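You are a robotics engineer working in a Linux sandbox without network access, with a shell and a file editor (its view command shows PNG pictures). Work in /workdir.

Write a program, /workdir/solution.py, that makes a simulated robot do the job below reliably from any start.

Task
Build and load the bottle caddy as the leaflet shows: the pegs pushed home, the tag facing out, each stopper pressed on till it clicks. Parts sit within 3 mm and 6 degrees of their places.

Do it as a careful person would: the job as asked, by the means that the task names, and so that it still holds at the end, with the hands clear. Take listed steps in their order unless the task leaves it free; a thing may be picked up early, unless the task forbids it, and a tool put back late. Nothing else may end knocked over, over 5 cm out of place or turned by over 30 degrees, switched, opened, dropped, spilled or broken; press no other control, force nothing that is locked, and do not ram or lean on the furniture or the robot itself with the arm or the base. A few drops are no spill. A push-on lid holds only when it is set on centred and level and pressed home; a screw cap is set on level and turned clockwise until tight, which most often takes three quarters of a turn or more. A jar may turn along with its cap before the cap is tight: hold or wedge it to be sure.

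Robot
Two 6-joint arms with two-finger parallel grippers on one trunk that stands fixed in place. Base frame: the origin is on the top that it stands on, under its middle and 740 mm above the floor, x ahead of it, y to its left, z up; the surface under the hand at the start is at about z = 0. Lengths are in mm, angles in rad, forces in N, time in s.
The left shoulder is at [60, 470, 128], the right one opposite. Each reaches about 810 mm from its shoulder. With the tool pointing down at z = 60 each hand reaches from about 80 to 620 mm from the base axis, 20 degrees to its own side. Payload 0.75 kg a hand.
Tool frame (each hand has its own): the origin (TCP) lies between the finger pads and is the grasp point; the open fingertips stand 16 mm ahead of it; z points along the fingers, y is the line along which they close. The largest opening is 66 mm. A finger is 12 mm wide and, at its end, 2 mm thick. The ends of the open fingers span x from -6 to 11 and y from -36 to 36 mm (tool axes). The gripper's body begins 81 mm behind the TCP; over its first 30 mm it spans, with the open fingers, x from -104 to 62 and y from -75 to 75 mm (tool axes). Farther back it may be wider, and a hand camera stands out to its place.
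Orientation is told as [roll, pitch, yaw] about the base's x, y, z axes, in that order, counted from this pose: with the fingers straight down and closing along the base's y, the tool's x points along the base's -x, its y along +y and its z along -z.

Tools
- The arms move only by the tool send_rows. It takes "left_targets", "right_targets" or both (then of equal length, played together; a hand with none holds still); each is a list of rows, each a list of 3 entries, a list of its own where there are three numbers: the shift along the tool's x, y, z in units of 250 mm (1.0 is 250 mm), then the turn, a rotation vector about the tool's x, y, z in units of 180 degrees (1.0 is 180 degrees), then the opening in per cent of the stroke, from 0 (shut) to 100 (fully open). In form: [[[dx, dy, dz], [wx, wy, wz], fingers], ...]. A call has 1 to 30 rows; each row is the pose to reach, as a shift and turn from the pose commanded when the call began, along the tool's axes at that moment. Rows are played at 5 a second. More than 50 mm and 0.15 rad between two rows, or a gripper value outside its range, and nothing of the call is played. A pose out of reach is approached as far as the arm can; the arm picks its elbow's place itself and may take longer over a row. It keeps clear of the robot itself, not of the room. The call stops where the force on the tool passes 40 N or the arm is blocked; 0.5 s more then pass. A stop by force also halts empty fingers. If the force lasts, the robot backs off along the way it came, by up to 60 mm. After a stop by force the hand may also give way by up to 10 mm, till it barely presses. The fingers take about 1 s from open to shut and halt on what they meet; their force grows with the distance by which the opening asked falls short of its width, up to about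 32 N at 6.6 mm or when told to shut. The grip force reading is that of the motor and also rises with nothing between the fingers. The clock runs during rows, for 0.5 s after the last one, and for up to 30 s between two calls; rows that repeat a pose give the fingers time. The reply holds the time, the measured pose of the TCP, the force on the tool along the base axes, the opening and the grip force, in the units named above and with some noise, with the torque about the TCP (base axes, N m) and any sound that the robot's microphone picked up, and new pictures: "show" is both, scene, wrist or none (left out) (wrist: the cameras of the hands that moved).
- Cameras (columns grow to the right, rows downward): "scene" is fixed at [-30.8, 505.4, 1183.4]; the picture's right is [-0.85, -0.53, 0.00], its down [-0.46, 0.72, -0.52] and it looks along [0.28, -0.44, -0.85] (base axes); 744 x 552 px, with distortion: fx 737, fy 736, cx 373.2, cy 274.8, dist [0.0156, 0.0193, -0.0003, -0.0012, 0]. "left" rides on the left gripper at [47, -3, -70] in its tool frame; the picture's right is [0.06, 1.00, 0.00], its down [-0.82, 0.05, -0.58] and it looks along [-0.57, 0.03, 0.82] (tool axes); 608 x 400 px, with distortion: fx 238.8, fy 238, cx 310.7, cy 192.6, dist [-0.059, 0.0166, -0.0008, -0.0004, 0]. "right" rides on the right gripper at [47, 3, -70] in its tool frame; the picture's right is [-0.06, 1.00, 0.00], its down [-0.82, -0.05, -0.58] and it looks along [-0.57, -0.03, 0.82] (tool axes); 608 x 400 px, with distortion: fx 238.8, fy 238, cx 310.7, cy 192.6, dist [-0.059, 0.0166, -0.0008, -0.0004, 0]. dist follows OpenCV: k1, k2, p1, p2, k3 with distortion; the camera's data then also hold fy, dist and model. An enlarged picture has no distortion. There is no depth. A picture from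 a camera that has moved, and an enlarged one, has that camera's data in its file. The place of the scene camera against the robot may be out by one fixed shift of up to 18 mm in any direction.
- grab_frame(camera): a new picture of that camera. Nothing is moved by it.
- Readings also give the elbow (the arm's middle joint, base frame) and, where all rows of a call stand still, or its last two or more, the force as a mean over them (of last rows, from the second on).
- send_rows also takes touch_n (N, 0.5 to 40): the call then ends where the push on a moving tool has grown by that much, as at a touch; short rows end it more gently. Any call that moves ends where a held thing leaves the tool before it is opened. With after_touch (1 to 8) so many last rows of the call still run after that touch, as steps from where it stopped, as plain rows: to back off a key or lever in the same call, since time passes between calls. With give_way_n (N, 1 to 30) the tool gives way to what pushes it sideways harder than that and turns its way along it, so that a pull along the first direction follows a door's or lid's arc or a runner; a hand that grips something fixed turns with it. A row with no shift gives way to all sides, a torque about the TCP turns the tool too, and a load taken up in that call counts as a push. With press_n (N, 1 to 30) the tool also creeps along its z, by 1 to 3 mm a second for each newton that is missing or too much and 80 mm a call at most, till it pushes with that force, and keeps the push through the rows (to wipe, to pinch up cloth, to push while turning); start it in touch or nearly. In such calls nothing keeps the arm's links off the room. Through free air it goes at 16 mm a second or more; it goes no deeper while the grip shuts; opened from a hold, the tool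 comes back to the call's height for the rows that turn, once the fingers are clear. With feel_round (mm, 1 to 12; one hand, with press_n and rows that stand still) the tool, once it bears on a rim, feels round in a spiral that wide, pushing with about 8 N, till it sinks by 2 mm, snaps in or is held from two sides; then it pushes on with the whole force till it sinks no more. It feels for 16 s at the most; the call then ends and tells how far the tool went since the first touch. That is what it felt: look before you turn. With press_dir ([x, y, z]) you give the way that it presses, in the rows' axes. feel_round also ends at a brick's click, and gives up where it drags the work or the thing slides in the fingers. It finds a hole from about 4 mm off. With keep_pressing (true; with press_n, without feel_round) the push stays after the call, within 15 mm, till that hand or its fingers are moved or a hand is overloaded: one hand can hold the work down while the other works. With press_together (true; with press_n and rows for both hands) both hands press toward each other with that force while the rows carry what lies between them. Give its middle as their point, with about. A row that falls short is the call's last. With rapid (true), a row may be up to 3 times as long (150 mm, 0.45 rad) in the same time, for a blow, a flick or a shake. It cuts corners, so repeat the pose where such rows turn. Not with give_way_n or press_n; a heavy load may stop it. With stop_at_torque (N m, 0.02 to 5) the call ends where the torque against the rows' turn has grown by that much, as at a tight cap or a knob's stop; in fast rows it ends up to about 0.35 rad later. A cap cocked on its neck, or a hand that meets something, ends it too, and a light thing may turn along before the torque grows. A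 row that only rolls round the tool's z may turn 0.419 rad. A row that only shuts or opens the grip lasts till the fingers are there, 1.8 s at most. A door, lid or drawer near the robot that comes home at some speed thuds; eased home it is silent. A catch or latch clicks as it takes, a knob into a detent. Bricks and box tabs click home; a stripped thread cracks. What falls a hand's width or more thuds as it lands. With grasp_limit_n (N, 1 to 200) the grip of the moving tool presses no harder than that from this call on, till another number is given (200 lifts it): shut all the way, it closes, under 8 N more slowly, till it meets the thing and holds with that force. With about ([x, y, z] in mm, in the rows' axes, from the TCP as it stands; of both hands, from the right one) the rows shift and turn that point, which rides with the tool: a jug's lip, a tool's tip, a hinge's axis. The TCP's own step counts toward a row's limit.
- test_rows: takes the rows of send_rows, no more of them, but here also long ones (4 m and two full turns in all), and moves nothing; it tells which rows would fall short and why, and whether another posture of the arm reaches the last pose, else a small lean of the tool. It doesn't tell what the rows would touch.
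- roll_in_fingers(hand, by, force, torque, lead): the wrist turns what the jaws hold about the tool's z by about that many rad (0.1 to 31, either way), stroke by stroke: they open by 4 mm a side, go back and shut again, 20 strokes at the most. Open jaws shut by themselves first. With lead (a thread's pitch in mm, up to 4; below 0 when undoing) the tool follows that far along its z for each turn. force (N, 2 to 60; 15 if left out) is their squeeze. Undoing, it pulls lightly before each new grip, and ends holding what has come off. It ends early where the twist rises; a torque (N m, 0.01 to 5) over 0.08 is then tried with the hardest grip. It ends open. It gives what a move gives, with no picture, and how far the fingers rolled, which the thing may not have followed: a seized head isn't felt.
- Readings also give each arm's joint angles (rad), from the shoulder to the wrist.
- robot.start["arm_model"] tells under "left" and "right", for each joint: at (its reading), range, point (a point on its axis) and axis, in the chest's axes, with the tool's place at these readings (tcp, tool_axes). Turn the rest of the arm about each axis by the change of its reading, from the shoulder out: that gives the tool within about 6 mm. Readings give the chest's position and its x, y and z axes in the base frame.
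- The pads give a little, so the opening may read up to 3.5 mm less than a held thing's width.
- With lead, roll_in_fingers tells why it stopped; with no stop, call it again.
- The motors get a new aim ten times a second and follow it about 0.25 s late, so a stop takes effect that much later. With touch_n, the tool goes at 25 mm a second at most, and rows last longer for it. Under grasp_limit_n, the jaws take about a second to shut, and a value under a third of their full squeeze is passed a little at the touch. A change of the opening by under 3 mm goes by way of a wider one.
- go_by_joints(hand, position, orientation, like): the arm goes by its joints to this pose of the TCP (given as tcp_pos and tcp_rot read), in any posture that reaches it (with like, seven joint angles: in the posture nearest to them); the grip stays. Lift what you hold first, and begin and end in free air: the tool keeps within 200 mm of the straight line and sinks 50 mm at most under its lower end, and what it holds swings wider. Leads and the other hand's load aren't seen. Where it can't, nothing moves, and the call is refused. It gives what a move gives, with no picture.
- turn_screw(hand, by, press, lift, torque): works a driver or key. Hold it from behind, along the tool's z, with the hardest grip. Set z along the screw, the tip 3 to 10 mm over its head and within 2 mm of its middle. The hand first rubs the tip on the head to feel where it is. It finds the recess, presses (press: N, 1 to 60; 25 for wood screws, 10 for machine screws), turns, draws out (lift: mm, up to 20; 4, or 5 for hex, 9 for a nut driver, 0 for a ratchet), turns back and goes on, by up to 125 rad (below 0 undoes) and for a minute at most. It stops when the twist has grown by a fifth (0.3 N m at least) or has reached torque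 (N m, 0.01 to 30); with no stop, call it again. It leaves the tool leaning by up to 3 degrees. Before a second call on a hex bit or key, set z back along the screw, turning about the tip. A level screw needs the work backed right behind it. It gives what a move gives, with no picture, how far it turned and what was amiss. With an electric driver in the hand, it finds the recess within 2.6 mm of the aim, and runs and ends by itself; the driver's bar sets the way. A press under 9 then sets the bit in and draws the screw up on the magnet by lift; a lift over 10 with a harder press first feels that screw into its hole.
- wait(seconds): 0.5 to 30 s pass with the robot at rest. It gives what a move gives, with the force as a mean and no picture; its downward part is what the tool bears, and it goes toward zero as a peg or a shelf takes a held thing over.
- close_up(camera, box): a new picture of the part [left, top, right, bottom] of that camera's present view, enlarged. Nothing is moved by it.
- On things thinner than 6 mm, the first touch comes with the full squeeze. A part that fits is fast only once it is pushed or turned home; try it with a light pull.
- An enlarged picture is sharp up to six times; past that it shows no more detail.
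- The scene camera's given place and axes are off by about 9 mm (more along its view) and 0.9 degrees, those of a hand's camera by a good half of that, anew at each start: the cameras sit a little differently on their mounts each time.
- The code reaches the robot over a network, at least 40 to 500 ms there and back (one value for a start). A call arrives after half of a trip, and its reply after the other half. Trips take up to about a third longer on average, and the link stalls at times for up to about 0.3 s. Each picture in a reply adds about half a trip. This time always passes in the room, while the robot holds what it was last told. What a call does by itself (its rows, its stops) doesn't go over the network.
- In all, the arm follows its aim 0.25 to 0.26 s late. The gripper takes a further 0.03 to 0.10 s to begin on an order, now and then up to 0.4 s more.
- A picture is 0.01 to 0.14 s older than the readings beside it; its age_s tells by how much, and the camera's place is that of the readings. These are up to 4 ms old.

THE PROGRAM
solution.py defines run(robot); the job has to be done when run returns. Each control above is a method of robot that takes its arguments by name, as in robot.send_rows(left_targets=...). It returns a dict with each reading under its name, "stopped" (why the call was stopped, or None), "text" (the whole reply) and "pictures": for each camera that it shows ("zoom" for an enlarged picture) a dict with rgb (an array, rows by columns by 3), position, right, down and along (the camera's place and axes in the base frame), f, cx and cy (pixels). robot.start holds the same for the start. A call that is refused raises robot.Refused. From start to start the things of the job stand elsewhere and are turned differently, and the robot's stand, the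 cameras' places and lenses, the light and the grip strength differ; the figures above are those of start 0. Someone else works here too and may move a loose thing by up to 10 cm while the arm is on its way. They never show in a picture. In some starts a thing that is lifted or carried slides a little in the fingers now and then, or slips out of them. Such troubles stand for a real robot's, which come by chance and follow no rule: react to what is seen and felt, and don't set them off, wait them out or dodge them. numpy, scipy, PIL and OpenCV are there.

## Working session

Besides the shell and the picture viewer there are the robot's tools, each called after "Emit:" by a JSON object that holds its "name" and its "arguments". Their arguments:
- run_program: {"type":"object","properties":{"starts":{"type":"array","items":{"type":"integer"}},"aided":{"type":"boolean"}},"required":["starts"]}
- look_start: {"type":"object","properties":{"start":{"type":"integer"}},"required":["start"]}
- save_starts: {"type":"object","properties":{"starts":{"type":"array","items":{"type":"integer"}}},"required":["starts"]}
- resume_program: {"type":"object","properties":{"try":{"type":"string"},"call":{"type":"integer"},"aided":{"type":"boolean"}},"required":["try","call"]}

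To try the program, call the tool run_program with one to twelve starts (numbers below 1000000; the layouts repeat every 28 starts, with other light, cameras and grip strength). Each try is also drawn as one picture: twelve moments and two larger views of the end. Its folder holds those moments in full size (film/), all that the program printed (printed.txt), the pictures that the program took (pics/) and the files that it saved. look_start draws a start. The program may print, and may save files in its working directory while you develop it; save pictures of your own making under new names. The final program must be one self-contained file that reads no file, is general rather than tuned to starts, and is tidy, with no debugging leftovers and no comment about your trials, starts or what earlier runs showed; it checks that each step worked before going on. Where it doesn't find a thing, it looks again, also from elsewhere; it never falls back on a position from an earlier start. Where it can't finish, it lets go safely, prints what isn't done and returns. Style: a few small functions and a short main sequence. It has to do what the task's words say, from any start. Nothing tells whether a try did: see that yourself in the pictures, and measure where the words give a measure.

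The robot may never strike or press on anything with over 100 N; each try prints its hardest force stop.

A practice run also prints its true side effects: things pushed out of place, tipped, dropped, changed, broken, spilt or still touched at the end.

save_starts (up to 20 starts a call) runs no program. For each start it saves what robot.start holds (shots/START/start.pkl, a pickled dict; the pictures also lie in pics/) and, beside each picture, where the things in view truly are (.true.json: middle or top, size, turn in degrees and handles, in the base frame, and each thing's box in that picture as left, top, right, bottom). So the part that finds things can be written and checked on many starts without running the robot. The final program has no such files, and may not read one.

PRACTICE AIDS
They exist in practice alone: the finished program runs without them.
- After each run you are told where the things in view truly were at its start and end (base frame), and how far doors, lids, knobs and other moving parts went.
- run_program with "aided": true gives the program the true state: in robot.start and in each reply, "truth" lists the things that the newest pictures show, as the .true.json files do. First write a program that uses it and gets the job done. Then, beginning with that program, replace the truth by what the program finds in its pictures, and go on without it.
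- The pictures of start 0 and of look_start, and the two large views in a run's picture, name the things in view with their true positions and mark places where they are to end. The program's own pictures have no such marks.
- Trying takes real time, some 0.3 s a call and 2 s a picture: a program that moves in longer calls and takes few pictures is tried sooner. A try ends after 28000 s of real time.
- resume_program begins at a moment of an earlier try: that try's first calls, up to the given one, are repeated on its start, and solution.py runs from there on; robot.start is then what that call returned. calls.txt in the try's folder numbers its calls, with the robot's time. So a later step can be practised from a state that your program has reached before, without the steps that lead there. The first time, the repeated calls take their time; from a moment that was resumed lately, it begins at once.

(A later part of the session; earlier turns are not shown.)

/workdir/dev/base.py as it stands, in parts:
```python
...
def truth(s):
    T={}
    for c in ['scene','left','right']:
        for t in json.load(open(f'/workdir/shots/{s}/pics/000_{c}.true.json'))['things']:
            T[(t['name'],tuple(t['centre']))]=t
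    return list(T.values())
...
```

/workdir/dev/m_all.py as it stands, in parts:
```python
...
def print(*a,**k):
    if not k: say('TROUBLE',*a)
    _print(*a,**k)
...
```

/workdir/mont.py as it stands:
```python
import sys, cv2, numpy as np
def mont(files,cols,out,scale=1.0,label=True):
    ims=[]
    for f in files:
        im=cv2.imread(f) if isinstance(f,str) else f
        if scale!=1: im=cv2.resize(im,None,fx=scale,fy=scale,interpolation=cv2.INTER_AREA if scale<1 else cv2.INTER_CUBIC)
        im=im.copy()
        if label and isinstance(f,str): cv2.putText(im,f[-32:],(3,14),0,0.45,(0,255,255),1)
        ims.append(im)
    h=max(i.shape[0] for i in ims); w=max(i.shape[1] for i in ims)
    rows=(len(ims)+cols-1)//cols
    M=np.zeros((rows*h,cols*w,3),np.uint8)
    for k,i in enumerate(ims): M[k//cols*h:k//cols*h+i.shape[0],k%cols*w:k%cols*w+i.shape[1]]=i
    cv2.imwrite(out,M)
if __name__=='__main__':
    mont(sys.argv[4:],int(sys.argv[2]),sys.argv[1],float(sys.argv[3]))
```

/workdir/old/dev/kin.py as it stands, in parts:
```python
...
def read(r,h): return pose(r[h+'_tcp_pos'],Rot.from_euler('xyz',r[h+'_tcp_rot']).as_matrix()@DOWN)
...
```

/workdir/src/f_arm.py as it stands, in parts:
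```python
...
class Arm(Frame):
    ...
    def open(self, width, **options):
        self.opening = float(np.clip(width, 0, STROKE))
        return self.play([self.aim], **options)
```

Emit:
{"name": "run_program", "arguments": {"starts": [112,118,120,121,122,123,124,125,127,129,130,133]}}

```text
start 112: the program ran to its end; ended at 1040 s after 639 calls; force stops 0; side effects: none; picture: runs/020_start112/film.png
truly, at the start (base frame, mm): bottle caddy middle [303.0, 1.0, 43.0], turned 67.0 degrees; cross divider middle [339.0, 215.0, 41.0], turned 2.0 degrees; handle board middle [394.0, 217.0, 92.0], turned -88.0 degrees; chalk tag middle [290.0, 213.0, 39.0], turned -88.0 degrees; locking peg middle [485.0, 134.0, 9.0], turned -25.0 degrees; locking peg middle [486.0, 227.0, 9.0], turned -27.0 degrees; small brown bottle middle [309.0, -170.0, 89.0], turned 133.0 degrees; small brown bottle middle [553.0, -291.0, 89.0], turned 74.0 degrees; small green bottle middle [358.0, -320.0, 89.0], turned 9.0 degrees; small green bottle middle [457.0, -133.0, 89.0], turned 166.0 degrees; yellow stopper middle [402.0, -494.0, 14.0], turned 35.0 degrees; yellow stopper middle [292.0, -271.0, 14.0], turned 45.0 degrees; white stopper middle [387.0, -250.0, 14.0], turned -138.0 degrees; white stopper middle [141.0, -87.0, 14.0], turned 58.0 degrees; slotted board stand middle [344.0, 215.0, 15.0], turned -88.0 degrees; stopper block middle [338.0, -415.0, 8.0], turned -90.0 degrees
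truly, at the end (base frame, mm): bottle caddy middle [290.0, 18.0, 43.0], turned 68.0 degrees; cross divider middle [287.0, 20.0, 41.0], turned 68.0 degrees; handle board middle [287.0, 19.0, 92.0], turned -112.0 degrees; chalk tag middle [362.0, -9.0, 53.0], turned 68.0 degrees; locking peg middle [259.0, -49.0, 68.0], turned 69.0 degrees; locking peg middle [315.0, 89.0, 68.0], turned -112.0 degrees; small brown bottle middle [266.0, 65.0, 97.0], turned -178.0 degrees; small brown bottle middle [308.0, -23.0, 97.0], turned 121.0 degrees; small green bottle middle [240.0, 1.0, 97.0], turned 37.0 degrees; small green bottle middle [332.0, 38.0, 97.0], turned 164.0 degrees; yellow stopper middle [266.0, 65.0, 191.0], turned 26.0 degrees; yellow stopper middle [308.0, -23.0, 191.0], turned -28.0 degrees; white stopper middle [240.0, 1.0, 191.0], turned -1.0 degrees; white stopper middle [332.0, 38.0, 191.0], turned 101.0 degrees; stopper block middle [338.0, -415.0, 8.0], turned -90.0 degrees; thermometer block middle [338.0, 725.0, 33.0], turned -90.0 degrees
bottle: the brown bottle doesn't sit right
bottle: the green bottle doesn't sit right
bottle: the green bottle doesn't sit right

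start 118: the program ran to its end; ended at 1177 s after 762 calls; force stops 0; side effects: none; picture: runs/020_start118/film.png
truly, at the start (base frame, mm): bottle caddy middle [384.0, 54.0, 43.0], turned 81.0 degrees; cross divider middle [333.0, 267.0, 41.0], turned 3.0 degrees; handle board middle [388.0, 270.0, 92.0], turned -87.0 degrees; chalk tag middle [284.0, 264.0, 39.0], turned -87.0 degrees; locking peg middle [311.0, 461.0, 9.0], turned -170.0 degrees; locking peg middle [498.0, 242.0, 9.0], turned 175.0 degrees; small brown bottle middle [151.0, -56.0, 89.0], turned -10.0 degrees; small brown bottle middle [317.0, -258.0, 89.0], turned 48.0 degrees; small green bottle middle [381.0, -129.0, 89.0], turned -95.0 degrees; small green bottle middle [476.0, -118.0, 89.0], turned -89.0 degrees; yellow stopper middle [158.0, -226.0, 14.0], turned -5.0 degrees; yellow stopper middle [402.0, -199.0, 14.0], turned 179.0 degrees; white stopper middle [146.0, -343.0, 14.0], turned 148.0 degrees; white stopper middle [307.0, -171.0, 14.0], turned 46.0 degrees; slotted board stand middle [338.0, 267.0, 15.0], turned -87.0 degrees; leaflet middle [647.0, 42.0, 133.0], turned -90.0 degrees
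truly, at the end (base frame, mm): bottle caddy middle [356.0, 35.0, 43.0], turned 74.0 degrees; handle board middle [353.0, 35.0, 92.0], turned -106.0 degrees; chalk tag middle [430.0, 14.0, 53.0], turned 74.0 degrees; locking peg middle [372.0, 108.0, 68.0], turned -105.0 degrees; locking peg middle [332.0, -36.0, 68.0], turned 74.0 degrees; small brown bottle middle [328.0, 77.0, 97.0], turned 25.0 degrees; small brown bottle middle [380.0, -5.0, 97.0], turned 37.0 degrees; small green bottle middle [396.0, 60.0, 97.0], turned -52.0 degrees; small green bottle middle [307.0, 14.0, 97.0], turned -61.0 degrees; yellow stopper middle [380.0, -5.0, 191.0], turned -127.0 degrees; yellow stopper middle [328.0, 77.0, 191.0], turned -61.0 degrees; white stopper middle [307.0, 14.0, 191.0], turned 9.0 degrees; white stopper middle [396.0, 60.0, 191.0], turned 37.0 degrees; stopper block middle [338.0, -365.0, 8.0], turned -90.0 degrees; slotted board stand middle [339.0, 267.0, 15.0], turned -86.0 degrees; dial thermometer middle [338.0, 775.0, 43.0], turned -90.0 degrees
peg: the peg was not where it had been
bottle: the green bottle doesn't sit right
bottle: the green bottle doesn't sit right
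bottle: the green bottle doesn't sit right
bottle: the green bottle doesn't sit right

start 120: the program ran to its end; ended at 989 s after 607 calls; force stops 0; side effects: none; picture: runs/020_start120/film.png
truly, at the start (base frame, mm): bottle caddy middle [367.0, 66.0, 43.0], turned -129.0 degrees; cross divider middle [368.0, 305.0, 41.0], turned -20.0 degrees; handle board middle [419.0, 286.0, 92.0], turned -110.0 degrees; chalk tag middle [321.0, 322.0, 39.0], turned -110.0 degrees; locking peg middle [168.0, 209.0, 9.0], turned 93.0 degrees; locking peg middle [537.0, 286.0, 9.0], turned 44.0 degrees; small brown bottle middle [276.0, -178.0, 89.0], turned 100.0 degrees; small brown bottle middle [221.0, -287.0, 89.0], turned -58.0 degrees; small green bottle middle [122.0, 68.0, 89.0], turned -129.0 degrees; small green bottle middle [425.0, -144.0, 89.0], turned -87.0 degrees; yellow stopper middle [534.0, -311.0, 14.0], turned -52.0 degrees; yellow stopper middle [434.0, -240.0, 14.0], turned 9.0 degrees; white stopper middle [383.0, -290.0, 14.0], turned 68.0 degrees; white stopper middle [77.0, -170.0, 14.0], turned 83.0 degrees; stopper block middle [363.0, -363.0, 8.0], turned -88.0 degrees; slotted board stand middle [372.0, 304.0, 15.0], turned -110.0 degrees
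truly, at the end (base frame, mm): bottle caddy middle [365.0, 54.0, 43.0], turned -131.0 degrees; cross divider middle [368.0, 52.0, 41.0], turned -131.0 degrees; handle board middle [368.0, 51.0, 92.0], turned -131.0 degrees; chalk tag middle [307.0, 104.0, 53.0], turned -131.0 degrees; locking peg middle [320.0, -5.0, 68.0], turned 50.0 degrees; locking peg middle [417.0, 108.0, 68.0], turned -130.0 degrees; small brown bottle middle [362.0, 101.0, 97.0], turned 159.0 degrees; small brown bottle middle [376.0, 4.0, 97.0], turned -70.0 degrees; small green bottle middle [418.0, 53.0, 97.0], turned -129.0 degrees; small green bottle middle [319.0, 50.0, 97.0], turned -41.0 degrees; yellow stopper middle [376.0, 4.0, 191.0], turned 49.0 degrees; yellow stopper middle [362.0, 101.0, 191.0], turned 107.0 degrees; white stopper middle [319.0, 50.0, 191.0], turned -159.0 degrees; white stopper middle [418.0, 53.0, 191.0], turned 122.0 degrees; stopper block middle [363.0, -363.0, 8.0], turned -88.0 degrees; slotted board stand middle [370.0, 305.0, 15.0], turned -110.0 degrees
bottle: the brown bottle doesn't sit right

start 121: the program ran to its end; ended at 556 s after 315 calls; force stops 0; side effects: none; picture: runs/020_start121/film.png
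truly, at the start (base frame, mm): bottle caddy middle [379.0, 48.0, 43.0], turned 93.0 degrees; cross divider middle [292.0, 260.0, 41.0], turned 29.0 degrees; handle board middle [340.0, 287.0, 92.0], turned -61.0 degrees; chalk tag middle [249.0, 236.0, 39.0], turned -61.0 degrees; locking peg middle [297.0, 399.0, 9.0], turned 118.0 degrees; small brown bottle middle [455.0, -136.0, 89.0], turned -86.0 degrees; small brown bottle middle [313.0, -483.0, 89.0], turned -96.0 degrees; small green bottle middle [158.0, -353.0, 89.0], turned 95.0 degrees; small green bottle middle [426.0, -263.0, 89.0], turned -175.0 degrees; yellow stopper middle [235.0, -164.0, 14.0], turned -106.0 degrees; yellow stopper middle [306.0, -207.0, 14.0], turned -70.0 degrees; white stopper middle [245.0, -26.0, 14.0], turned -125.0 degrees; white stopper middle [334.0, -82.0, 14.0], turned -140.0 degrees; slotted board stand middle [297.0, 262.0, 15.0], turned -61.0 degrees; stopper block middle [338.0, -365.0, 8.0], turned -90.0 degrees; leaflet middle [628.0, 65.0, 133.0], turned -87.0 degrees
truly, at the end (base frame, mm): bottle caddy middle [368.0, 36.0, 43.0], turned 87.0 degrees; cross divider middle [364.0, 36.0, 41.0], turned 87.0 degrees; handle board middle [364.0, 36.0, 92.0], turned -93.0 degrees; chalk tag middle [245.0, 234.0, 39.0], turned -61.0 degrees; locking peg middle [428.0, 215.0, 9.0], turned -27.0 degrees; locking peg middle [361.0, -41.0, 67.0], turned 88.0 degrees; small brown bottle middle [455.0, -136.0, 89.0], turned -86.0 degrees; small brown bottle middle [313.0, -483.0, 89.0], turned -96.0 degrees; small green bottle middle [158.0, -353.0, 89.0], turned 95.0 degrees; small green bottle middle [426.0, -263.0, 89.0], turned -175.0 degrees; yellow stopper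 middle [235.0, -164.0, 14.0], turned -106.0 degrees; yellow stopper middle [306.0, -207.0, 14.0], turned -70.0 degrees; white stopper middle [245.0, -26.0, 14.0], turned -125.0 degrees; white stopper middle [334.0, -82.0, 14.0], turned -140.0 degrees; stopper block middle [338.0, -365.0, 8.0], turned -90.0 degrees; slotted board stand middle [293.0, 261.0, 15.0], turned -61.0 degrees
peg: the peg isn't seen in its place
peg: the peg isn't seen in its place
peg: the peg isn't seen in its place
peg: the peg isn't seen in its place
peg: the peg isn't seen in its place
peg: the peg isn't seen in its place
peg: the peg isn't seen in its place
peg: the peg isn't seen in its place
Stopped, as too many attempts went wrong. Not done: peg, tag, bottle, bottle, bottle, bottle, stopper, stopper, stopper, stopper.

start 122: the program ran to its end; ended at 1043 s after 624 calls; force stops 0; side effects: none; picture: runs/020_start122/film.png
truly, at the start (base frame, mm): bottle caddy middle [245.0, 78.0, 43.0], turned -168.0 degrees; cross divider middle [201.0, 273.0, 41.0], turned -8.0 degrees; handle board middle [256.0, 265.0, 92.0], turned -98.0 degrees; chalk tag middle [152.0, 280.0, 39.0], turned -98.0 degrees; locking peg middle [407.0, 405.0, 9.0], turned -82.0 degrees; locking peg middle [400.0, 136.0, 9.0], turned -146.0 degrees; small brown bottle middle [292.0, -67.0, 89.0], turned 75.0 degrees; small brown bottle middle [395.0, -5.0, 89.0], turned 92.0 degrees; small green bottle middle [397.0, -93.0, 89.0], turned 73.0 degrees; small green bottle middle [487.0, -280.0, 89.0], turned 85.0 degrees; yellow stopper middle [181.0, -109.0, 14.0], turned -61.0 degrees; yellow stopper middle [320.0, -189.0, 14.0], turned -4.0 degrees; white stopper middle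 [174.0, -269.0, 14.0], turned 125.0 degrees; white stopper middle [65.0, -321.0, 14.0], turned -131.0 degrees; leaflet middle [586.0, 6.0, 133.0], turned -88.0 degrees; stopper block middle [288.0, -365.0, 8.0], turned -90.0 degrees
truly, at the end (base frame, mm): bottle caddy middle [218.0, 76.0, 43.0], turned -141.0 degrees; cross divider middle [220.0, 73.0, 41.0], turned -141.0 degrees; handle board middle [221.0, 73.0, 92.0], turned 39.0 degrees; chalk tag middle [170.0, 136.0, 53.0], turned -141.0 degrees; locking peg middle [278.0, 120.0, 68.0], turned -141.0 degrees; locking peg middle [163.0, 26.0, 68.0], turned 38.0 degrees; small brown bottle middle [218.0, 24.0, 97.0], turned 89.0 degrees; small brown bottle middle [224.0, 122.0, 97.0], turned 91.0 degrees; small green bottle middle [172.0, 80.0, 97.0], turned 70.0 degrees; small green bottle middle [268.0, 67.0, 97.0], turned 101.0 degrees; yellow stopper middle [224.0, 122.0, 191.0], turned -34.0 degrees; yellow stopper middle [218.0, 24.0, 191.0], turned -83.0 degrees; white stopper middle [172.0, 80.0, 191.0], turned -103.0 degrees; white stopper middle [268.0, 67.0, 191.0], turned 64.0 degrees; stopper block middle [288.0, -365.0, 8.0], turned -90.0 degrees; slotted board stand middle [206.0, 272.0, 15.0], turned -98.0 degrees
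bottle: the green bottle doesn't sit right
bottle: the green bottle doesn't sit right
bottle: the green bottle doesn't sit right
stopper: the white stopper was not where it had been

start 123: the program ran to its end; ended at 1022 s after 672 calls; force stops 0; side effects: none; picture: runs/020_start123/film.png
truly, at the start (base frame, mm): bottle caddy middle [255.0, 97.0, 43.0], turned -93.0 degrees; cross divider middle [284.0, 283.0, 41.0], turned 20.0 degrees; handle board middle [336.0, 302.0, 92.0], turned -70.0 degrees; chalk tag middle [238.0, 266.0, 39.0], turned -70.0 degrees; locking peg middle [451.0, 212.0, 9.0], turned -130.0 degrees; locking peg middle [236.0, 536.0, 9.0], turned -99.0 degrees; small brown bottle middle [530.0, -282.0, 89.0], turned -146.0 degrees; small brown bottle middle [66.0, -72.0, 89.0], turned 90.0 degrees; small green bottle middle [231.0, -135.0, 89.0], turned 110.0 degrees; small green bottle middle [417.0, 103.0, 89.0], turned -20.0 degrees; yellow stopper middle [190.0, -228.0, 14.0], turned 33.0 degrees; yellow stopper middle [173.0, -54.0, 14.0], turned 40.0 degrees; white stopper middle [545.0, -145.0, 14.0], turned -93.0 degrees; white stopper middle [125.0, -302.0, 14.0], turned -123.0 degrees; slotted board stand middle [289.0, 285.0, 15.0], turned -70.0 degrees; leaflet middle [597.0, 160.0, 133.0], turned -89.0 degrees
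truly, at the end (base frame, mm): bottle caddy middle [259.0, 93.0, 43.0], turned -78.0 degrees; handle board middle [262.0, 94.0, 92.0], turned -77.0 degrees; locking peg middle [246.0, 166.0, 68.0], turned -78.0 degrees; small brown bottle middle [304.0, 69.0, 97.0], turned -38.0 degrees; small brown bottle middle [218.0, 117.0, 97.0], turned 148.0 degrees; small green bottle middle [234.0, 52.0, 97.0], turned 142.0 degrees; small green bottle middle [293.0, 133.0, 97.0], turned 20.0 degrees; yellow stopper middle [304.0, 69.0, 191.0], turned 144.0 degrees; yellow stopper middle [218.0, 117.0, 191.0], turned 81.0 degrees; white stopper middle [293.0, 133.0, 191.0], turned -100.0 degrees; white stopper middle [234.0, 52.0, 191.0], turned 106.0 degrees; stopper block middle [288.0, -315.0, 8.0], turned -90.0 degrees; slotted board stand middle [288.0, 285.0, 15.0], turned -70.0 degrees; dial thermometer middle [288.0, 825.0, 43.0], turned -90.0 degrees; bread basket middle [178.0, -765.0, 25.0], turned -90.0 degrees
bottle: the green bottle doesn't sit right
bottle: the brown bottle doesn't sit right
bottle: the brown bottle doesn't sit right
bottle: the green bottle doesn't sit right

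start 124: the program ran to its end; ended at 971 s after 626 calls; force stops 0; side effects: none; picture: runs/020_start124/film.png
truly, at the start (base frame, mm): bottle caddy middle [247.0, -33.0, 43.0], turned -118.0 degrees; cross divider middle [363.0, 263.0, 41.0], turned -2.0 degrees; handle board middle [418.0, 261.0, 92.0], turned -92.0 degrees; chalk tag middle [314.0, 265.0, 39.0], turned -92.0 degrees; locking peg middle [190.0, 268.0, 9.0], turned 69.0 degrees; locking peg middle [343.0, 132.0, 9.0], turned 102.0 degrees; small brown bottle middle [232.0, -265.0, 89.0], turned -127.0 degrees; small brown bottle middle [69.0, -278.0, 89.0], turned 53.0 degrees; small green bottle middle [318.0, -200.0, 89.0], turned 95.0 degrees; small green bottle middle [372.0, -289.0, 89.0], turned -179.0 degrees; yellow stopper middle [484.0, -321.0, 14.0], turned -60.0 degrees; yellow stopper middle [362.0, -426.0, 14.0], turned 69.0 degrees; white stopper middle [260.0, -445.0, 14.0], turned 20.0 degrees; white stopper middle [416.0, -74.0, 14.0], turned 176.0 degrees; stopper block middle [288.0, -365.0, 8.0], turned -90.0 degrees; slotted board stand middle [368.0, 262.0, 15.0], turned -92.0 degrees
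truly, at the end (base frame, mm): bottle caddy middle [251.0, -32.0, 43.0], turned -119.0 degrees; cross divider middle [254.0, -34.0, 41.0], turned 61.0 degrees; handle board middle [255.0, -35.0, 92.0], turned -119.0 degrees; chalk tag middle [184.0, 5.0, 53.0], turned -119.0 degrees; locking peg middle [291.0, 31.0, 68.0], turned -119.0 degrees; locking peg middle [218.0, -99.0, 68.0], turned 61.0 degrees; small brown bottle middle [238.0, 10.0, 97.0], turned -103.0 degrees; small brown bottle middle [270.0, -81.0, 97.0], turned 9.0 degrees; small green bottle middle [207.0, -47.0, 97.0], turned 122.0 degrees; small green bottle middle [303.0, -23.0, 97.0], turned -143.0 degrees; yellow stopper middle [238.0, 10.0, 191.0], turned -102.0 degrees; yellow stopper middle [270.0, -81.0, 191.0], turned -113.0 degrees; white stopper middle [207.0, -47.0, 191.0], turned -46.0 degrees; white stopper middle [303.0, -23.0, 191.0], turned 145.0 degrees; stopper block middle [288.0, -365.0, 8.0], turned -90.0 degrees; slotted board stand middle [366.0, 263.0, 15.0], turned -93.0 degrees
bottle: the brown bottle doesn't sit right
bottle: the brown bottle was not where it had been
bottle: the brown bottle doesn't sit right
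bottle: the brown bottle was not where it had been
bottle: the brown bottle doesn't sit right
bottle: the brown bottle was not where it had been
bottle: the brown bottle doesn't sit right
bottle: the green bottle doesn't sit right

start 125: the program ran to its end; ended at 1259 s after 670 calls; force stops 0; side effects: none; picture: runs/020_start125/film.png
truly, at the start (base frame, mm): bottle caddy middle [318.0, 27.0, 43.0], turned -97.0 degrees; cross divider middle [374.0, 309.0, 41.0], turned -28.0 degrees; handle board middle [422.0, 283.0, 92.0], turned -118.0 degrees; chalk tag middle [331.0, 333.0, 39.0], turned -118.0 degrees; locking peg middle [205.0, 287.0, 9.0], turned 90.0 degrees; locking peg middle [457.0, 173.0, 9.0], turned 43.0 degrees; small brown bottle middle [311.0, -115.0, 89.0], turned 38.0 degrees; small brown bottle middle [185.0, -137.0, 89.0], turned 24.0 degrees; small green bottle middle [81.0, -159.0, 89.0], turned 12.0 degrees; small green bottle middle [121.0, 32.0, 89.0], turned 23.0 degrees; yellow stopper middle [390.0, -148.0, 14.0], turned 13.0 degrees; yellow stopper middle [415.0, -440.0, 14.0], turned -7.0 degrees; white stopper middle [388.0, -455.0, 14.0], turned 162.0 degrees; white stopper middle [466.0, -101.0, 14.0], turned -46.0 degrees; slotted board stand middle [378.0, 307.0, 15.0], turned -118.0 degrees; leaflet middle [618.0, 140.0, 133.0], turned -91.0 degrees
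truly, at the end (base frame, mm): bottle caddy middle [332.0, 80.0, 43.0], turned -130.0 degrees; cross divider middle [335.0, 77.0, 41.0], turned -130.0 degrees; handle board middle [335.0, 77.0, 92.0], turned 50.0 degrees; chalk tag middle [273.0, 129.0, 53.0], turned -130.0 degrees; locking peg middle [287.0, 20.0, 68.0], turned 50.0 degrees; locking peg middle [382.0, 134.0, 68.0], turned -130.0 degrees; small brown bottle middle [341.0, 29.0, 97.0], turned 34.0 degrees; small brown bottle middle [330.0, 126.0, 97.0], turned 49.0 degrees; small green bottle middle [286.0, 75.0, 97.0], turned 66.0 degrees; small green bottle middle [384.0, 80.0, 97.0], turned 67.0 degrees; yellow stopper middle [330.0, 126.0, 191.0], turned -62.0 degrees; yellow stopper middle [341.0, 29.0, 191.0], turned 13.0 degrees; white stopper middle [286.0, 75.0, 191.0], turned 129.0 degrees; white stopper middle [384.0, 80.0, 191.0], turned -73.0 degrees; slotted board stand middle [377.0, 308.0, 15.0], turned -119.0 degrees; stopper block middle [439.0, -350.0, 8.0], turned -72.0 degrees
bottle: the green bottle doesn't sit right
bottle: the brown bottle doesn't sit right
bottle: the brown bottle was not where it had been
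bottle: the brown bottle doesn't sit right
bottle: the brown bottle doesn't sit right

start 127: the program ran to its end; ended at 528 s after 361 calls; force stops 0; side effects: none; picture: runs/020_start127/film.png
truly, at the start (base frame, mm): bottle caddy middle [310.0, 30.0, 43.0], turned -165.0 degrees; cross divider middle [425.0, 251.0, 41.0], turned -14.0 degrees; handle board middle [478.0, 238.0, 92.0], turned -104.0 degrees; chalk tag middle [377.0, 263.0, 39.0], turned -104.0 degrees; locking peg middle [570.0, 330.0, 9.0], turned -23.0 degrees; locking peg middle [207.0, 467.0, 9.0], turned -59.0 degrees; small brown bottle middle [461.0, -234.0, 89.0], turned -65.0 degrees; small brown bottle middle [159.0, -186.0, 89.0], turned 15.0 degrees; small green bottle middle [484.0, -77.0, 89.0], turned -10.0 degrees; small green bottle middle [598.0, -298.0, 89.0], turned -122.0 degrees; yellow stopper middle [428.0, -143.0, 14.0], turned -169.0 degrees; yellow stopper middle [301.0, -147.0, 14.0], turned 53.0 degrees; white stopper middle [272.0, -490.0, 14.0], turned -48.0 degrees; white stopper middle [510.0, -463.0, 14.0], turned 117.0 degrees; stopper block middle [338.0, -365.0, 8.0], turned -90.0 degrees; slotted board stand middle [429.0, 250.0, 15.0], turned -104.0 degrees
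truly, at the end (base frame, mm): bottle caddy middle [283.0, 36.0, 43.0], turned -157.0 degrees; cross divider middle [284.0, 32.0, 41.0], turned 23.0 degrees; handle board middle [285.0, 32.0, 92.0], turned 23.0 degrees; chalk tag middle [372.0, 263.0, 39.0], turned -103.0 degrees; locking peg middle [360.0, 64.0, 67.0], turned -158.0 degrees; locking peg middle [207.0, 467.0, 9.0], turned -59.0 degrees; small brown bottle middle [461.0, -234.0, 89.0], turned -65.0 degrees; small brown bottle middle [159.0, -186.0, 89.0], turned 15.0 degrees; small green bottle middle [484.0, -77.0, 89.0], turned -10.0 degrees; small green bottle middle [598.0, -298.0, 89.0], turned -122.0 degrees; yellow stopper middle [428.0, -143.0, 14.0], turned -169.0 degrees; yellow stopper middle [301.0, -147.0, 14.0], turned 53.0 degrees; white stopper middle [272.0, -490.0, 14.0], turned -48.0 degrees; white stopper middle [510.0, -463.0, 14.0], turned 117.0 degrees; stopper block middle [338.0, -365.0, 8.0], turned -90.0 degrees; dial thermometer middle [338.0, 775.0, 43.0], turned -90.0 degrees
peg: the fingers missed the peg
peg: the fingers missed the peg
peg: the fingers missed the peg
peg: the fingers missed the peg
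peg: the fingers missed the peg
peg: the fingers missed the peg
peg: the fingers missed the peg
peg: the fingers missed the peg
Stopped, as too many attempts went wrong. Not done: peg, tag, bottle, bottle, bottle, bottle, stopper, stopper, stopper, stopper.

start 129: the program ran to its end; ended at 743 s after 417 calls; force stops 0; side effects: none; picture: runs/020_start129/film.png
truly, at the start (base frame, mm): bottle caddy middle [158.0, -20.0, 43.0], turned 77.0 degrees; cross divider middle [295.0, 221.0, 41.0], turned 16.0 degrees; handle board middle [348.0, 236.0, 92.0], turned -74.0 degrees; chalk tag middle [248.0, 208.0, 39.0], turned -74.0 degrees; locking peg middle [268.0, 357.0, 9.0], turned 88.0 degrees; small brown bottle middle [292.0, -232.0, 89.0], turned -80.0 degrees; small brown bottle middle [260.0, -504.0, 89.0], turned -84.0 degrees; small green bottle middle [321.0, 76.0, 89.0], turned -166.0 degrees; small green bottle middle [424.0, -490.0, 89.0], turned 170.0 degrees; yellow stopper middle [331.0, -132.0, 14.0], turned -111.0 degrees; yellow stopper middle [44.0, -330.0, 14.0], turned 159.0 degrees; white stopper middle [436.0, -331.0, 14.0], turned 157.0 degrees; white stopper middle [397.0, -224.0, 14.0], turned -144.0 degrees; stopper block middle [288.0, -415.0, 8.0], turned -90.0 degrees; dial thermometer middle [288.0, 725.0, 43.0], turned -90.0 degrees; thermometer block middle [288.0, 725.0, 33.0], turned -90.0 degrees
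truly, at the end (base frame, mm): bottle caddy middle [192.0, -26.0, 43.0], turned 78.0 degrees; cross divider middle [188.0, -25.0, 41.0], turned 78.0 degrees; handle board middle [188.0, -25.0, 92.0], turned -102.0 degrees; chalk tag middle [267.0, -41.0, 53.0], turned 78.0 degrees; locking peg middle [173.0, -98.0, 68.0], turned 78.0 degrees; locking peg middle [204.0, 47.0, 68.0], turned -103.0 degrees; small brown bottle middle [162.0, 15.0, 97.0], turned -60.0 degrees; small brown bottle middle [260.0, -504.0, 89.0], turned -84.0 degrees; small green bottle middle [321.0, 76.0, 89.0], turned -166.0 degrees; small green bottle middle [424.0, -490.0, 89.0], turned 170.0 degrees; yellow stopper middle [331.0, -132.0, 14.0], turned -111.0 degrees; yellow stopper middle [44.0, -330.0, 14.0], turned 159.0 degrees; white stopper middle [436.0, -331.0, 14.0], turned 157.0 degrees; white stopper middle [397.0, -224.0, 14.0], turned -144.0 degrees; stopper block middle [288.0, -415.0, 8.0], turned -90.0 degrees; dial thermometer middle [288.0, 725.0, 43.0], turned -90.0 degrees
bottle: the brown bottle doesn't sit right
bottle: the brown bottle was not where it had been
bottle: the brown bottle doesn't sit right
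bottle: the brown bottle was not where it had been
bottle: the brown bottle doesn't sit right
bottle: the brown bottle was not where it had been
bottle: the brown bottle doesn't sit right
bottle: the brown bottle doesn't sit right
Stopped, as too many attempts went wrong. Not done: bottle, bottle, bottle, bottle, stopper, stopper, stopper, stopper.

start 130: the program ran to its end; ended at 1364 s after 758 calls; force stops 0; side effects: none; picture: runs/020_start130/film.png
truly, at the start (base frame, mm): bottle caddy middle [154.0, 46.0, 43.0], turned 90.0 degrees; cross divider middle [330.0, 241.0, 41.0], turned -38.0 degrees; handle board middle [373.0, 207.0, 92.0], turned -128.0 degrees; chalk tag middle [291.0, 271.0, 39.0], turned -128.0 degrees; locking peg middle [294.0, 380.0, 9.0], turned -130.0 degrees; locking peg middle [34.0, 145.0, 9.0], turned -6.0 degrees; small brown bottle middle [299.0, -3.0, 89.0], turned -59.0 degrees; small brown bottle middle [329.0, -91.0, 89.0], turned 173.0 degrees; small green bottle middle [100.0, -178.0, 89.0], turned 5.0 degrees; small green bottle middle [399.0, -281.0, 89.0], turned -56.0 degrees; yellow stopper middle [177.0, -255.0, 14.0], turned -169.0 degrees; yellow stopper middle [272.0, -488.0, 14.0], turned 87.0 degrees; white stopper middle [5.0, -307.0, 14.0], turned -4.0 degrees; white stopper middle [267.0, -313.0, 14.0], turned 72.0 degrees; leaflet middle [544.0, 6.0, 133.0], turned -90.0 degrees; slotted board stand middle [334.0, 238.0, 15.0], turned -128.0 degrees
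truly, at the end (base frame, mm): bottle caddy middle [153.0, 58.0, 43.0], turned 89.0 degrees; cross divider middle [149.0, 58.0, 41.0], turned 89.0 degrees; handle board middle [149.0, 58.0, 92.0], turned -91.0 degrees; locking peg middle [147.0, -16.0, 68.0], turned 89.0 degrees; locking peg middle [151.0, 133.0, 68.0], turned -91.0 degrees; small brown bottle middle [115.0, 93.0, 97.0], turned -73.0 degrees; small brown bottle middle [184.0, 25.0, 97.0], turned -168.0 degrees; small green bottle middle [111.0, 24.0, 97.0], turned 16.0 degrees; small green bottle middle [184.0, 90.0, 97.0], turned -31.0 degrees; yellow stopper middle [115.0, 93.0, 191.0], turned -39.0 degrees; yellow stopper middle [184.0, 25.0, 191.0], turned 31.0 degrees; white stopper middle [111.0, 24.0, 191.0], turned 177.0 degrees; white stopper middle [184.0, 90.0, 191.0], turned -126.0 degrees; stopper block middle [238.0, -415.0, 8.0], turned -90.0 degrees; slotted board stand middle [331.0, 240.0, 15.0], turned -128.0 degrees
bottle: the green bottle doesn't sit right
bottle: the brown bottle doesn't sit right
bottle: the brown bottle doesn't sit right
bottle: the brown bottle doesn't sit right
bottle: the green bottle doesn't sit right

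start 133: the program ran to its end; ended at 999 s after 578 calls; force stops 0; side effects: none; picture: runs/020_start133/film.png
truly, at the start (base frame, mm): bottle caddy middle [199.0, 54.0, 43.0], turned 37.0 degrees; cross divider middle [323.0, 293.0, 41.0], turned 9.0 degrees; handle board middle [377.0, 301.0, 92.0], turned -81.0 degrees; chalk tag middle [274.0, 285.0, 39.0], turned -81.0 degrees; locking peg middle [107.0, 273.0, 9.0], turned -161.0 degrees; locking peg middle [262.0, 463.0, 9.0], turned -41.0 degrees; small brown bottle middle [358.0, -137.0, 89.0], turned 89.0 degrees; small brown bottle middle [536.0, -185.0, 89.0], turned -165.0 degrees; small green bottle middle [432.0, -426.0, 89.0], turned -26.0 degrees; small green bottle middle [383.0, -9.0, 89.0], turned -58.0 degrees; yellow stopper middle [300.0, -206.0, 14.0], turned 154.0 degrees; yellow stopper middle [167.0, -117.0, 14.0], turned -88.0 degrees; white stopper middle [347.0, -432.0, 14.0], turned -52.0 degrees; white stopper middle [271.0, -145.0, 14.0], turned -120.0 degrees; leaflet middle [592.0, 90.0, 133.0], turned -90.0 degrees; stopper block middle [264.0, -272.0, 8.0], turned -114.0 degrees
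truly, at the end (base frame, mm): bottle caddy middle [198.0, 55.0, 43.0], turned 38.0 degrees; cross divider middle [195.0, 58.0, 41.0], turned -142.0 degrees; handle board middle [195.0, 58.0, 92.0], turned 38.0 degrees; chalk tag middle [245.0, -4.0, 53.0], turned 38.0 degrees; locking peg middle [137.0, 13.0, 68.0], turned 37.0 degrees; locking peg middle [254.0, 104.0, 68.0], turned -142.0 degrees; small brown bottle middle [200.0, 108.0, 97.0], turned 120.0 degrees; small brown bottle middle [191.0, 11.0, 97.0], turned -91.0 degrees; small green bottle middle [244.0, 49.0, 97.0], turned 22.0 degrees; small green bottle middle [147.0, 66.0, 97.0], turned -82.0 degrees; yellow stopper middle [191.0, 11.0, 191.0], turned 119.0 degrees; yellow stopper middle [200.0, 108.0, 191.0], turned -139.0 degrees; white stopper middle [147.0, 66.0, 191.0], turned -82.0 degrees; white stopper middle [244.0, 49.0, 191.0], turned -26.0 degrees; slotted board stand middle [325.0, 293.0, 15.0], turned -82.0 degrees; stopper block middle [264.0, -272.0, 8.0], turned -114.0 degrees
handle: the left arm was held up on its way: stopped in row 1 (left hand): the held thing left the tool; the commanded pose is now the measured one
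```

```bash
cd /workdir
grep -h -A3 "^o.* peg.*NOT SEEN" runs/020_start121/log.txt | grep -v KEYS | cut -c1-120 | head -24; grep -B12 -m1 "TROUBLE" runs/020_start127/log.txt | cut -c1-120; python3 -c "
exec(open('dev/base.py').read())
print([t for t in truth(13) if 'block' in t['name']])"
```

```text
o36 c181 peg 0.64 0.70 0.50 /10 s0.2 [-0.2 0. 0.3 -0.1 1.5 0. ] NOT SEEN rel [-0.8 -0.3 -3.9 -0.1 0.1 0.1]
o37 c182 caddy 1.00 /144 s0.5 [-0.2 -0.2 -0. 0. -0. 0. ]  
o37 c182 peg 0.84 0.87 /38 s0.4 [-0.5 -0. -0.5 -0. 2.6 0.2]  rel [-0.8 -0.5 -3.1 -0.1 0.5 0.1]
c183 F [-0. -1. -0.] rel [-1.6 -0.4 -2.5 -0.2 -0. 0.1]
--
o55 c236 peg 0.00 0.00 /117 s0.4 [ 0.2 -0.3 0.3 0.2 0.2 -0. ] NOT SEEN 
o56 c239 caddy 0.96 /116 s1.1 [-0.7 -0.5 -0.4 0.1 0.1 -0.2]  
o56 c239 peg 0.00 0.01 /112 s0.6 [ 0. -0.2 -8.4 0.2 0.4 0.1] NOT SEEN 
o57 c240 caddy 0.97 /61 s2.0 [-0.4 -1.1 -1. 0.1 0.2 0.2]  
o57 c240 peg 0.04 0.13 /94 s1.3 [ 0.7 -0.7 -15.9 2.7 0.9 1.9] NOT SEEN 
o58 c244 caddy 0.98 /195 s1.6 [ 0.5 -1.4 1.3 -0.1 0.2 0.1]  
o58 c244 peg 0.14 0.30 /86 s1.6 [-1.2 1.3 15.9 -0.2 -8.3 0.4] NOT SEEN 
TROUBLE peg: the peg isn't seen in its place
o59 c250 caddy 0.96 /138 s0.7 [-1. -0.4 0.1 -0. 0.2 -0. ]  
o59 c250 peg 0.01 0.01 /99 s0.4 [ 0.3 -0.3 0.4 -0. -0. -0. ] NOT SEEN 
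o60 c251 caddy 0.99 /88 s1.2 [-0.4 0.2 -0.8 0.2 0.1 0.1]  
o60 c251 peg 0.06 0.16 /96 s1.2 [ 1.1 -1.5 -15.1 -0.3 1. 0.2] NOT SEEN 
o61 c254 caddy 0.91 /183 s1.9 [ 0.9 -0.2 -0.8 -0. 0.1 -0.1]  
o61 c254 peg 0.01 0.24 /87 s1.4 [-0.5 3.6 11.5 -0.3 -2.4 0.1] NOT SEEN 
TROUBLE peg: the peg isn't seen in its place
o62 c260 caddy 0.98 /124 s0.5 [-0.8 -0. 0. 0.1 0.1 -0. ]  
o62 c260 peg 0.01 0.06 /33 s1.4 [ 0.1 0.2 20.9 -1. -0.5 0. ] NOT SEEN 
o63 c261 caddy 1.00 /103 s1.7 [-1.3 -0.4 -0.6 0.2 0.2 0.1]  
o63 c261 peg 0.05 0.16 /88 s1.1 [ 0.2 -0.3 -15.1 1.2 -3.2 -0.9] NOT SEEN 
KEYS {'left hand out of reach, approached as far as the arm can': "row 2 (row 2: the arm would meet the robot's body; sh
c231 F [ 0. -2. 5.]  EXTRA left hand out of reach, approached as far as the arm can: row 2 (row 2: the arm would meet th
o58 c232 peg 0.84 0.84 0.84 /104 s1.5 [-0.5 -0.3 -0. 0.2 0.3 0. ]  
c233 F [ 2. -1. 4.]  EXTRA left hand out of reach, approached as far as the arm can: row 1 (row 1: the arm would meet th
c234 F [ 1. -1. 7.]  EXTRA left hand out of reach, approached as far as the arm can: row 6 (row 6: the arm would meet th
c235 F [-0. -1. 5.]  EXTRA left hand out of reach, approached as far as the arm can: row 1 (row 1: the arm would meet th
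c236 F [ 0. -1. 5.]  EXTRA left hand out of reach, approached as far as the arm can: row 1 (row 1: the arm would meet th
c237 F [ 1. -1. 6.]  EXTRA left hand out of reach, approached as far as the arm can: row 1 (row 1: the arm would meet th
settle 18.6 in 3
c238 F [-1. -0. 4.] 
c239 F [ 4. -1. 2.] 
c240 F [ 0. -0. -7.] 
TROUBLE peg: the fingers missed the peg
[]
```

```bash
cd /workdir && sed -n '/^== 3/,/TROUBLE/p' runs/020_start121/log.txt | grep -v KEYS | cut -c1-120 | head -60; sed -n '/^== 3/,/TROUBLE/p'  runs/020_start127/log.txt | cut -c1-420 | head -6; rm -f v/a.png; python3 mont.py v/a.png 2 1 runs/020_start121/o_0{50,51,54,56}.png
```

```text
== 3 peg 185 cpu 55
TAKE left peg [298. 397. 9.] c186
o39 c190 peg 0.88 /121 s2.7 [-1. 0.7 -0.7 -1.3 -0.3 0.3]  
o40 c192 peg 0.88 /120 s1.4 [-0.7 0.1 -0.1 -0.3 -0.2 -0. ]  
settle 0.7 in 1
c196 F [-1. 1. 4.] 
o41 c198 peg 0.89 /79 s0.4 [ 0.2 0.1 -0.3 0. -0.6 -0.2]  rel [ 28.2 -112.3 -224.4 146.2 -0.3 -0.8]
o42 c202 caddy 0.99 /88 s1.9 [-1.6 -1.2 0.6 0. -0.1 0.3]  
o43 c205 caddy 0.93 /137 s0.6 [-0.4 -0.1 0.6 -0.2 0.1 0.1]  
o43 c205 peg 0.95 /63 s1.6 [-0.9 -1.1 1.5 -0.5 0.7 0.2]  rel [ -4.8 2.5 -57. -0.3 0.3 0.7]
o44 c206 caddy 1.00 /56 s0.6 [-0.4 0.2 -0.2 -0. 0. -0.1]  
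o44 c206 peg 0.81 /42 s1.2 [ 0.2 0. -0.6 0.2 -0.6 -0.8]  rel [ -4.3 2.4 -55.2 0. -0.4 0.3]
o45 c208 caddy 0.95 /151 s0.6 [-0.1 -0.2 0.1 -0.1 0.1 0. ]  
o45 c208 peg 0.85 0.95 /58 s2.4 [-2.2 -1.6 1.1 -1.8 3. 0.1]  rel [ 0.6 -2.7 -32.1 -0.8 2.7 0.2]
o46 c209 caddy 1.00 /89 s2.3 [-1.4 -0. -0.1 -0. 0.2 -0.3]  
o46 c209 peg 0.81 /43 s3.9 [ 1.3 0.4 -1.5 1.3 -3.2 -1.2]  rel [ 1.9 -2.5 -30.5 0.4 -0.7 -1. ]
settle 0.5 in 2
c212 F [-10. 8. -2.] rel [ 0.3 0.5 -20.6 0.1 0.3 0. ]
o47 c213 caddy 0.98 /149 s0.8 [ 0.1 -0.3 -0.6 0. 0. 0.1]  
o47 c213 peg 0.95 /44 s0.5 [-0.6 0.1 -0.1 0. 0.3 -0.1]  rel [ -0.2 0.7 -20.5 0.2 0.6 -0. ]
o48 c214 caddy 0.97 /105 s1.3 [-0.7 0.1 -0.2 0.1 0. -0.2]  
o48 c214 peg 0.73 /48 s2.5 [-0.1 -0.1 -1. -0.2 -0.4 0.2]  rel [ -0.1 0.4 -18.6 0.1 -0.5 0. ]
c215 P [-7. 7. -2.] rel [ 0.3 -0.2 -18.5 -0.1 -0.3 -0.3]  
c216 P [-7. 7. -2.] rel [ 0.1 -4.5 -10.4 0.9 -0.2 -0.3]  
c217 P [-9. 9. -2.] rel [ 0.1 -2.9 -8.9 0.2 -0.3 -0.3]  
c218 P [-9. 10. -3.] rel [ 0.2 -2.9 -4.3 0.7 -0.1 -0.1]  
c219 P [-7. 6. -5.] rel [-0.3 -4. -4.4 0.7 0.1 -0.3]  
o49 c220 caddy 0.23 0.95 /132 s1.1 [-11. 1.9 -0.4 0.1 0. 1.6]  
o49 c220 peg 0.93 /42 s0.8 [-0.4 0. 0.3 0.1 1. -0.2]  rel [ -0.7 1. -15. 2.4 1. -0.4]
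o50 c221 caddy 0.97 /140 s2.1 [-0.2 0.2 -0.6 -0. -0.3 -0.1]  
o50 c221 peg 0.79 /47 s1.9 [-0.4 -0.1 -0.9 -0.2 0.1 -0.4]  rel [ -0.2 1.1 -13.1 2.3 0.3 -0.8]
c222 P [ 1. 1. -2.] rel [ 0. 2.3 -14.7 1.2 0.4 -0.7]  
c223 P [ 5. -4. -1.] rel [-0.2 1.1 -7.6 1.3 -0.1 -0. ]  
c224 P [-2. 3. -3.] rel [-0.4 -1.7 -4.3 0.8 -0. -0.1]  
c225 P [-2. 3. -3.] rel [-0.3 -1.2 -4.6 1. 0.2 0.1]  
o51 c226 caddy 0.92 /100 s3.0 [-9.7 1.2 0.2 0.2 -0.1 1. ]  
o51 c226 peg 0.92 /36 s0.2 [-0.1 0. 0.1 0. 0.3 -0. ]  rel [ -0.4 1.2 -14.5 2. 0.5 0. ]
o52 c227 caddy 0.97 /140 s2.0 [-0.1 0.2 0.1 0. -0.2 -0.1]  
o52 c227 peg 0.79 /48 s2.5 [-0.7 -0.1 -1.2 -0.3 0.2 0.5]  rel [ -0.3 1.2 -12.8 2. -0.9 0.3]
c228 P [-8. 8. -4.] rel [ -1.1 0.6 -14.6 1. -0.4 -0.2]  
c229 P [-8. 8. -3.] rel [-1.4 -5.2 -7.6 1.2 -0.5 -0.3]  
c230 P [-9. 10. -3.] rel [-3. -2.4 -4.9 0.6 -0.6 -0.1]  
c231 P [-2. 2. -4.] rel [-2.8 -2.8 -5.2 0.8 -0.2 0. ]  
o53 c232 caddy 0.83 0.82 /149 s9.2 [-7.8 1.4 0.5 0.2 -1.1 1.7] NOT SEEN 
o53 c232 peg 0.74 0.76 0.63 /17 s0.3 [ 0.1 -0. -0.1 -0.1 -1.8 -0. ]  rel [-3. -2.7 -5. 0.8 -0.3 0.1]
o54 c233 caddy 0.81 0.81 /130 s3.2 [-9. 1.8 0.4 -0.1 -0.2 1.5]  
o54 c233 peg 0.85 /47 s1.6 [-0.9 -0. -0.9 -0.1 0.9 0.3]  rel [ -3.4 1.5 -13. 2.3 -0.9 0.1]
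c234 F [ 0. 0. -2.] rel [ -3.2 2. -15. 2.4 -0.8 0. ]
o55 c236 caddy 0.77 0.78 0.78 /166 s2.3 [ 1.5 0. -0.8 0.3 0.2 0.2]  
o55 c236 peg 0.00 0.00 /117 s0.4 [ 0.2 -0.3 0.3 0.2 0.2 -0. ] NOT SEEN 
o56 c239 caddy 0.96 /116 s1.1 [-0.7 -0.5 -0.4 0.1 0.1 -0.2]  
o56 c239 peg 0.00 0.01 /112 s0.6 [ 0. -0.2 -8.4 0.2 0.4 0.1] NOT SEEN 
o57 c240 caddy 0.97 /61 s2.0 [-0.4 -1.1 -1. 0.1 0.2 0.2]  
o57 c240 peg 0.04 0.13 /94 s1.3 [ 0.7 -0.7 -15.9 2.7 0.9 1.9] NOT SEEN 
o58 c244 caddy 0.98 /195 s1.6 [ 0.5 -1.4 1.3 -0.1 0.2 0.1]  
o58 c244 peg 0.14 0.30 /86 s1.6 [-1.2 1.3 15.9 -0.2 -8.3 0.4] NOT SEEN 
TROUBLE peg: the peg isn't seen in its place
== 3 peg 225 cpu 71
TAKE left peg [207. 468. 9.] c226
o57 c230 peg 0.83 0.82 0.82 /102 s2.8 [-0.7 0.9 1.4 1.3 0.1 -0. ]  
KEYS {'left hand out of reach, approached as far as the arm can': "row 2 (row 2: the arm would meet the robot's body; short by 11.0 mm and 0.0 rad)"}
c231 F [ 0. -2. 5.]  EXTRA left hand out of reach, approached as far as the arm can: row 2 (row 2: the arm would meet the robot's body; short by 11.0 mm and 0.0 rad)
o58 c232 peg 0.84 0.84 0.84 /104 s1.5 [-0.5 -0.3 -0. 0.2 0.3 0. ]  
```

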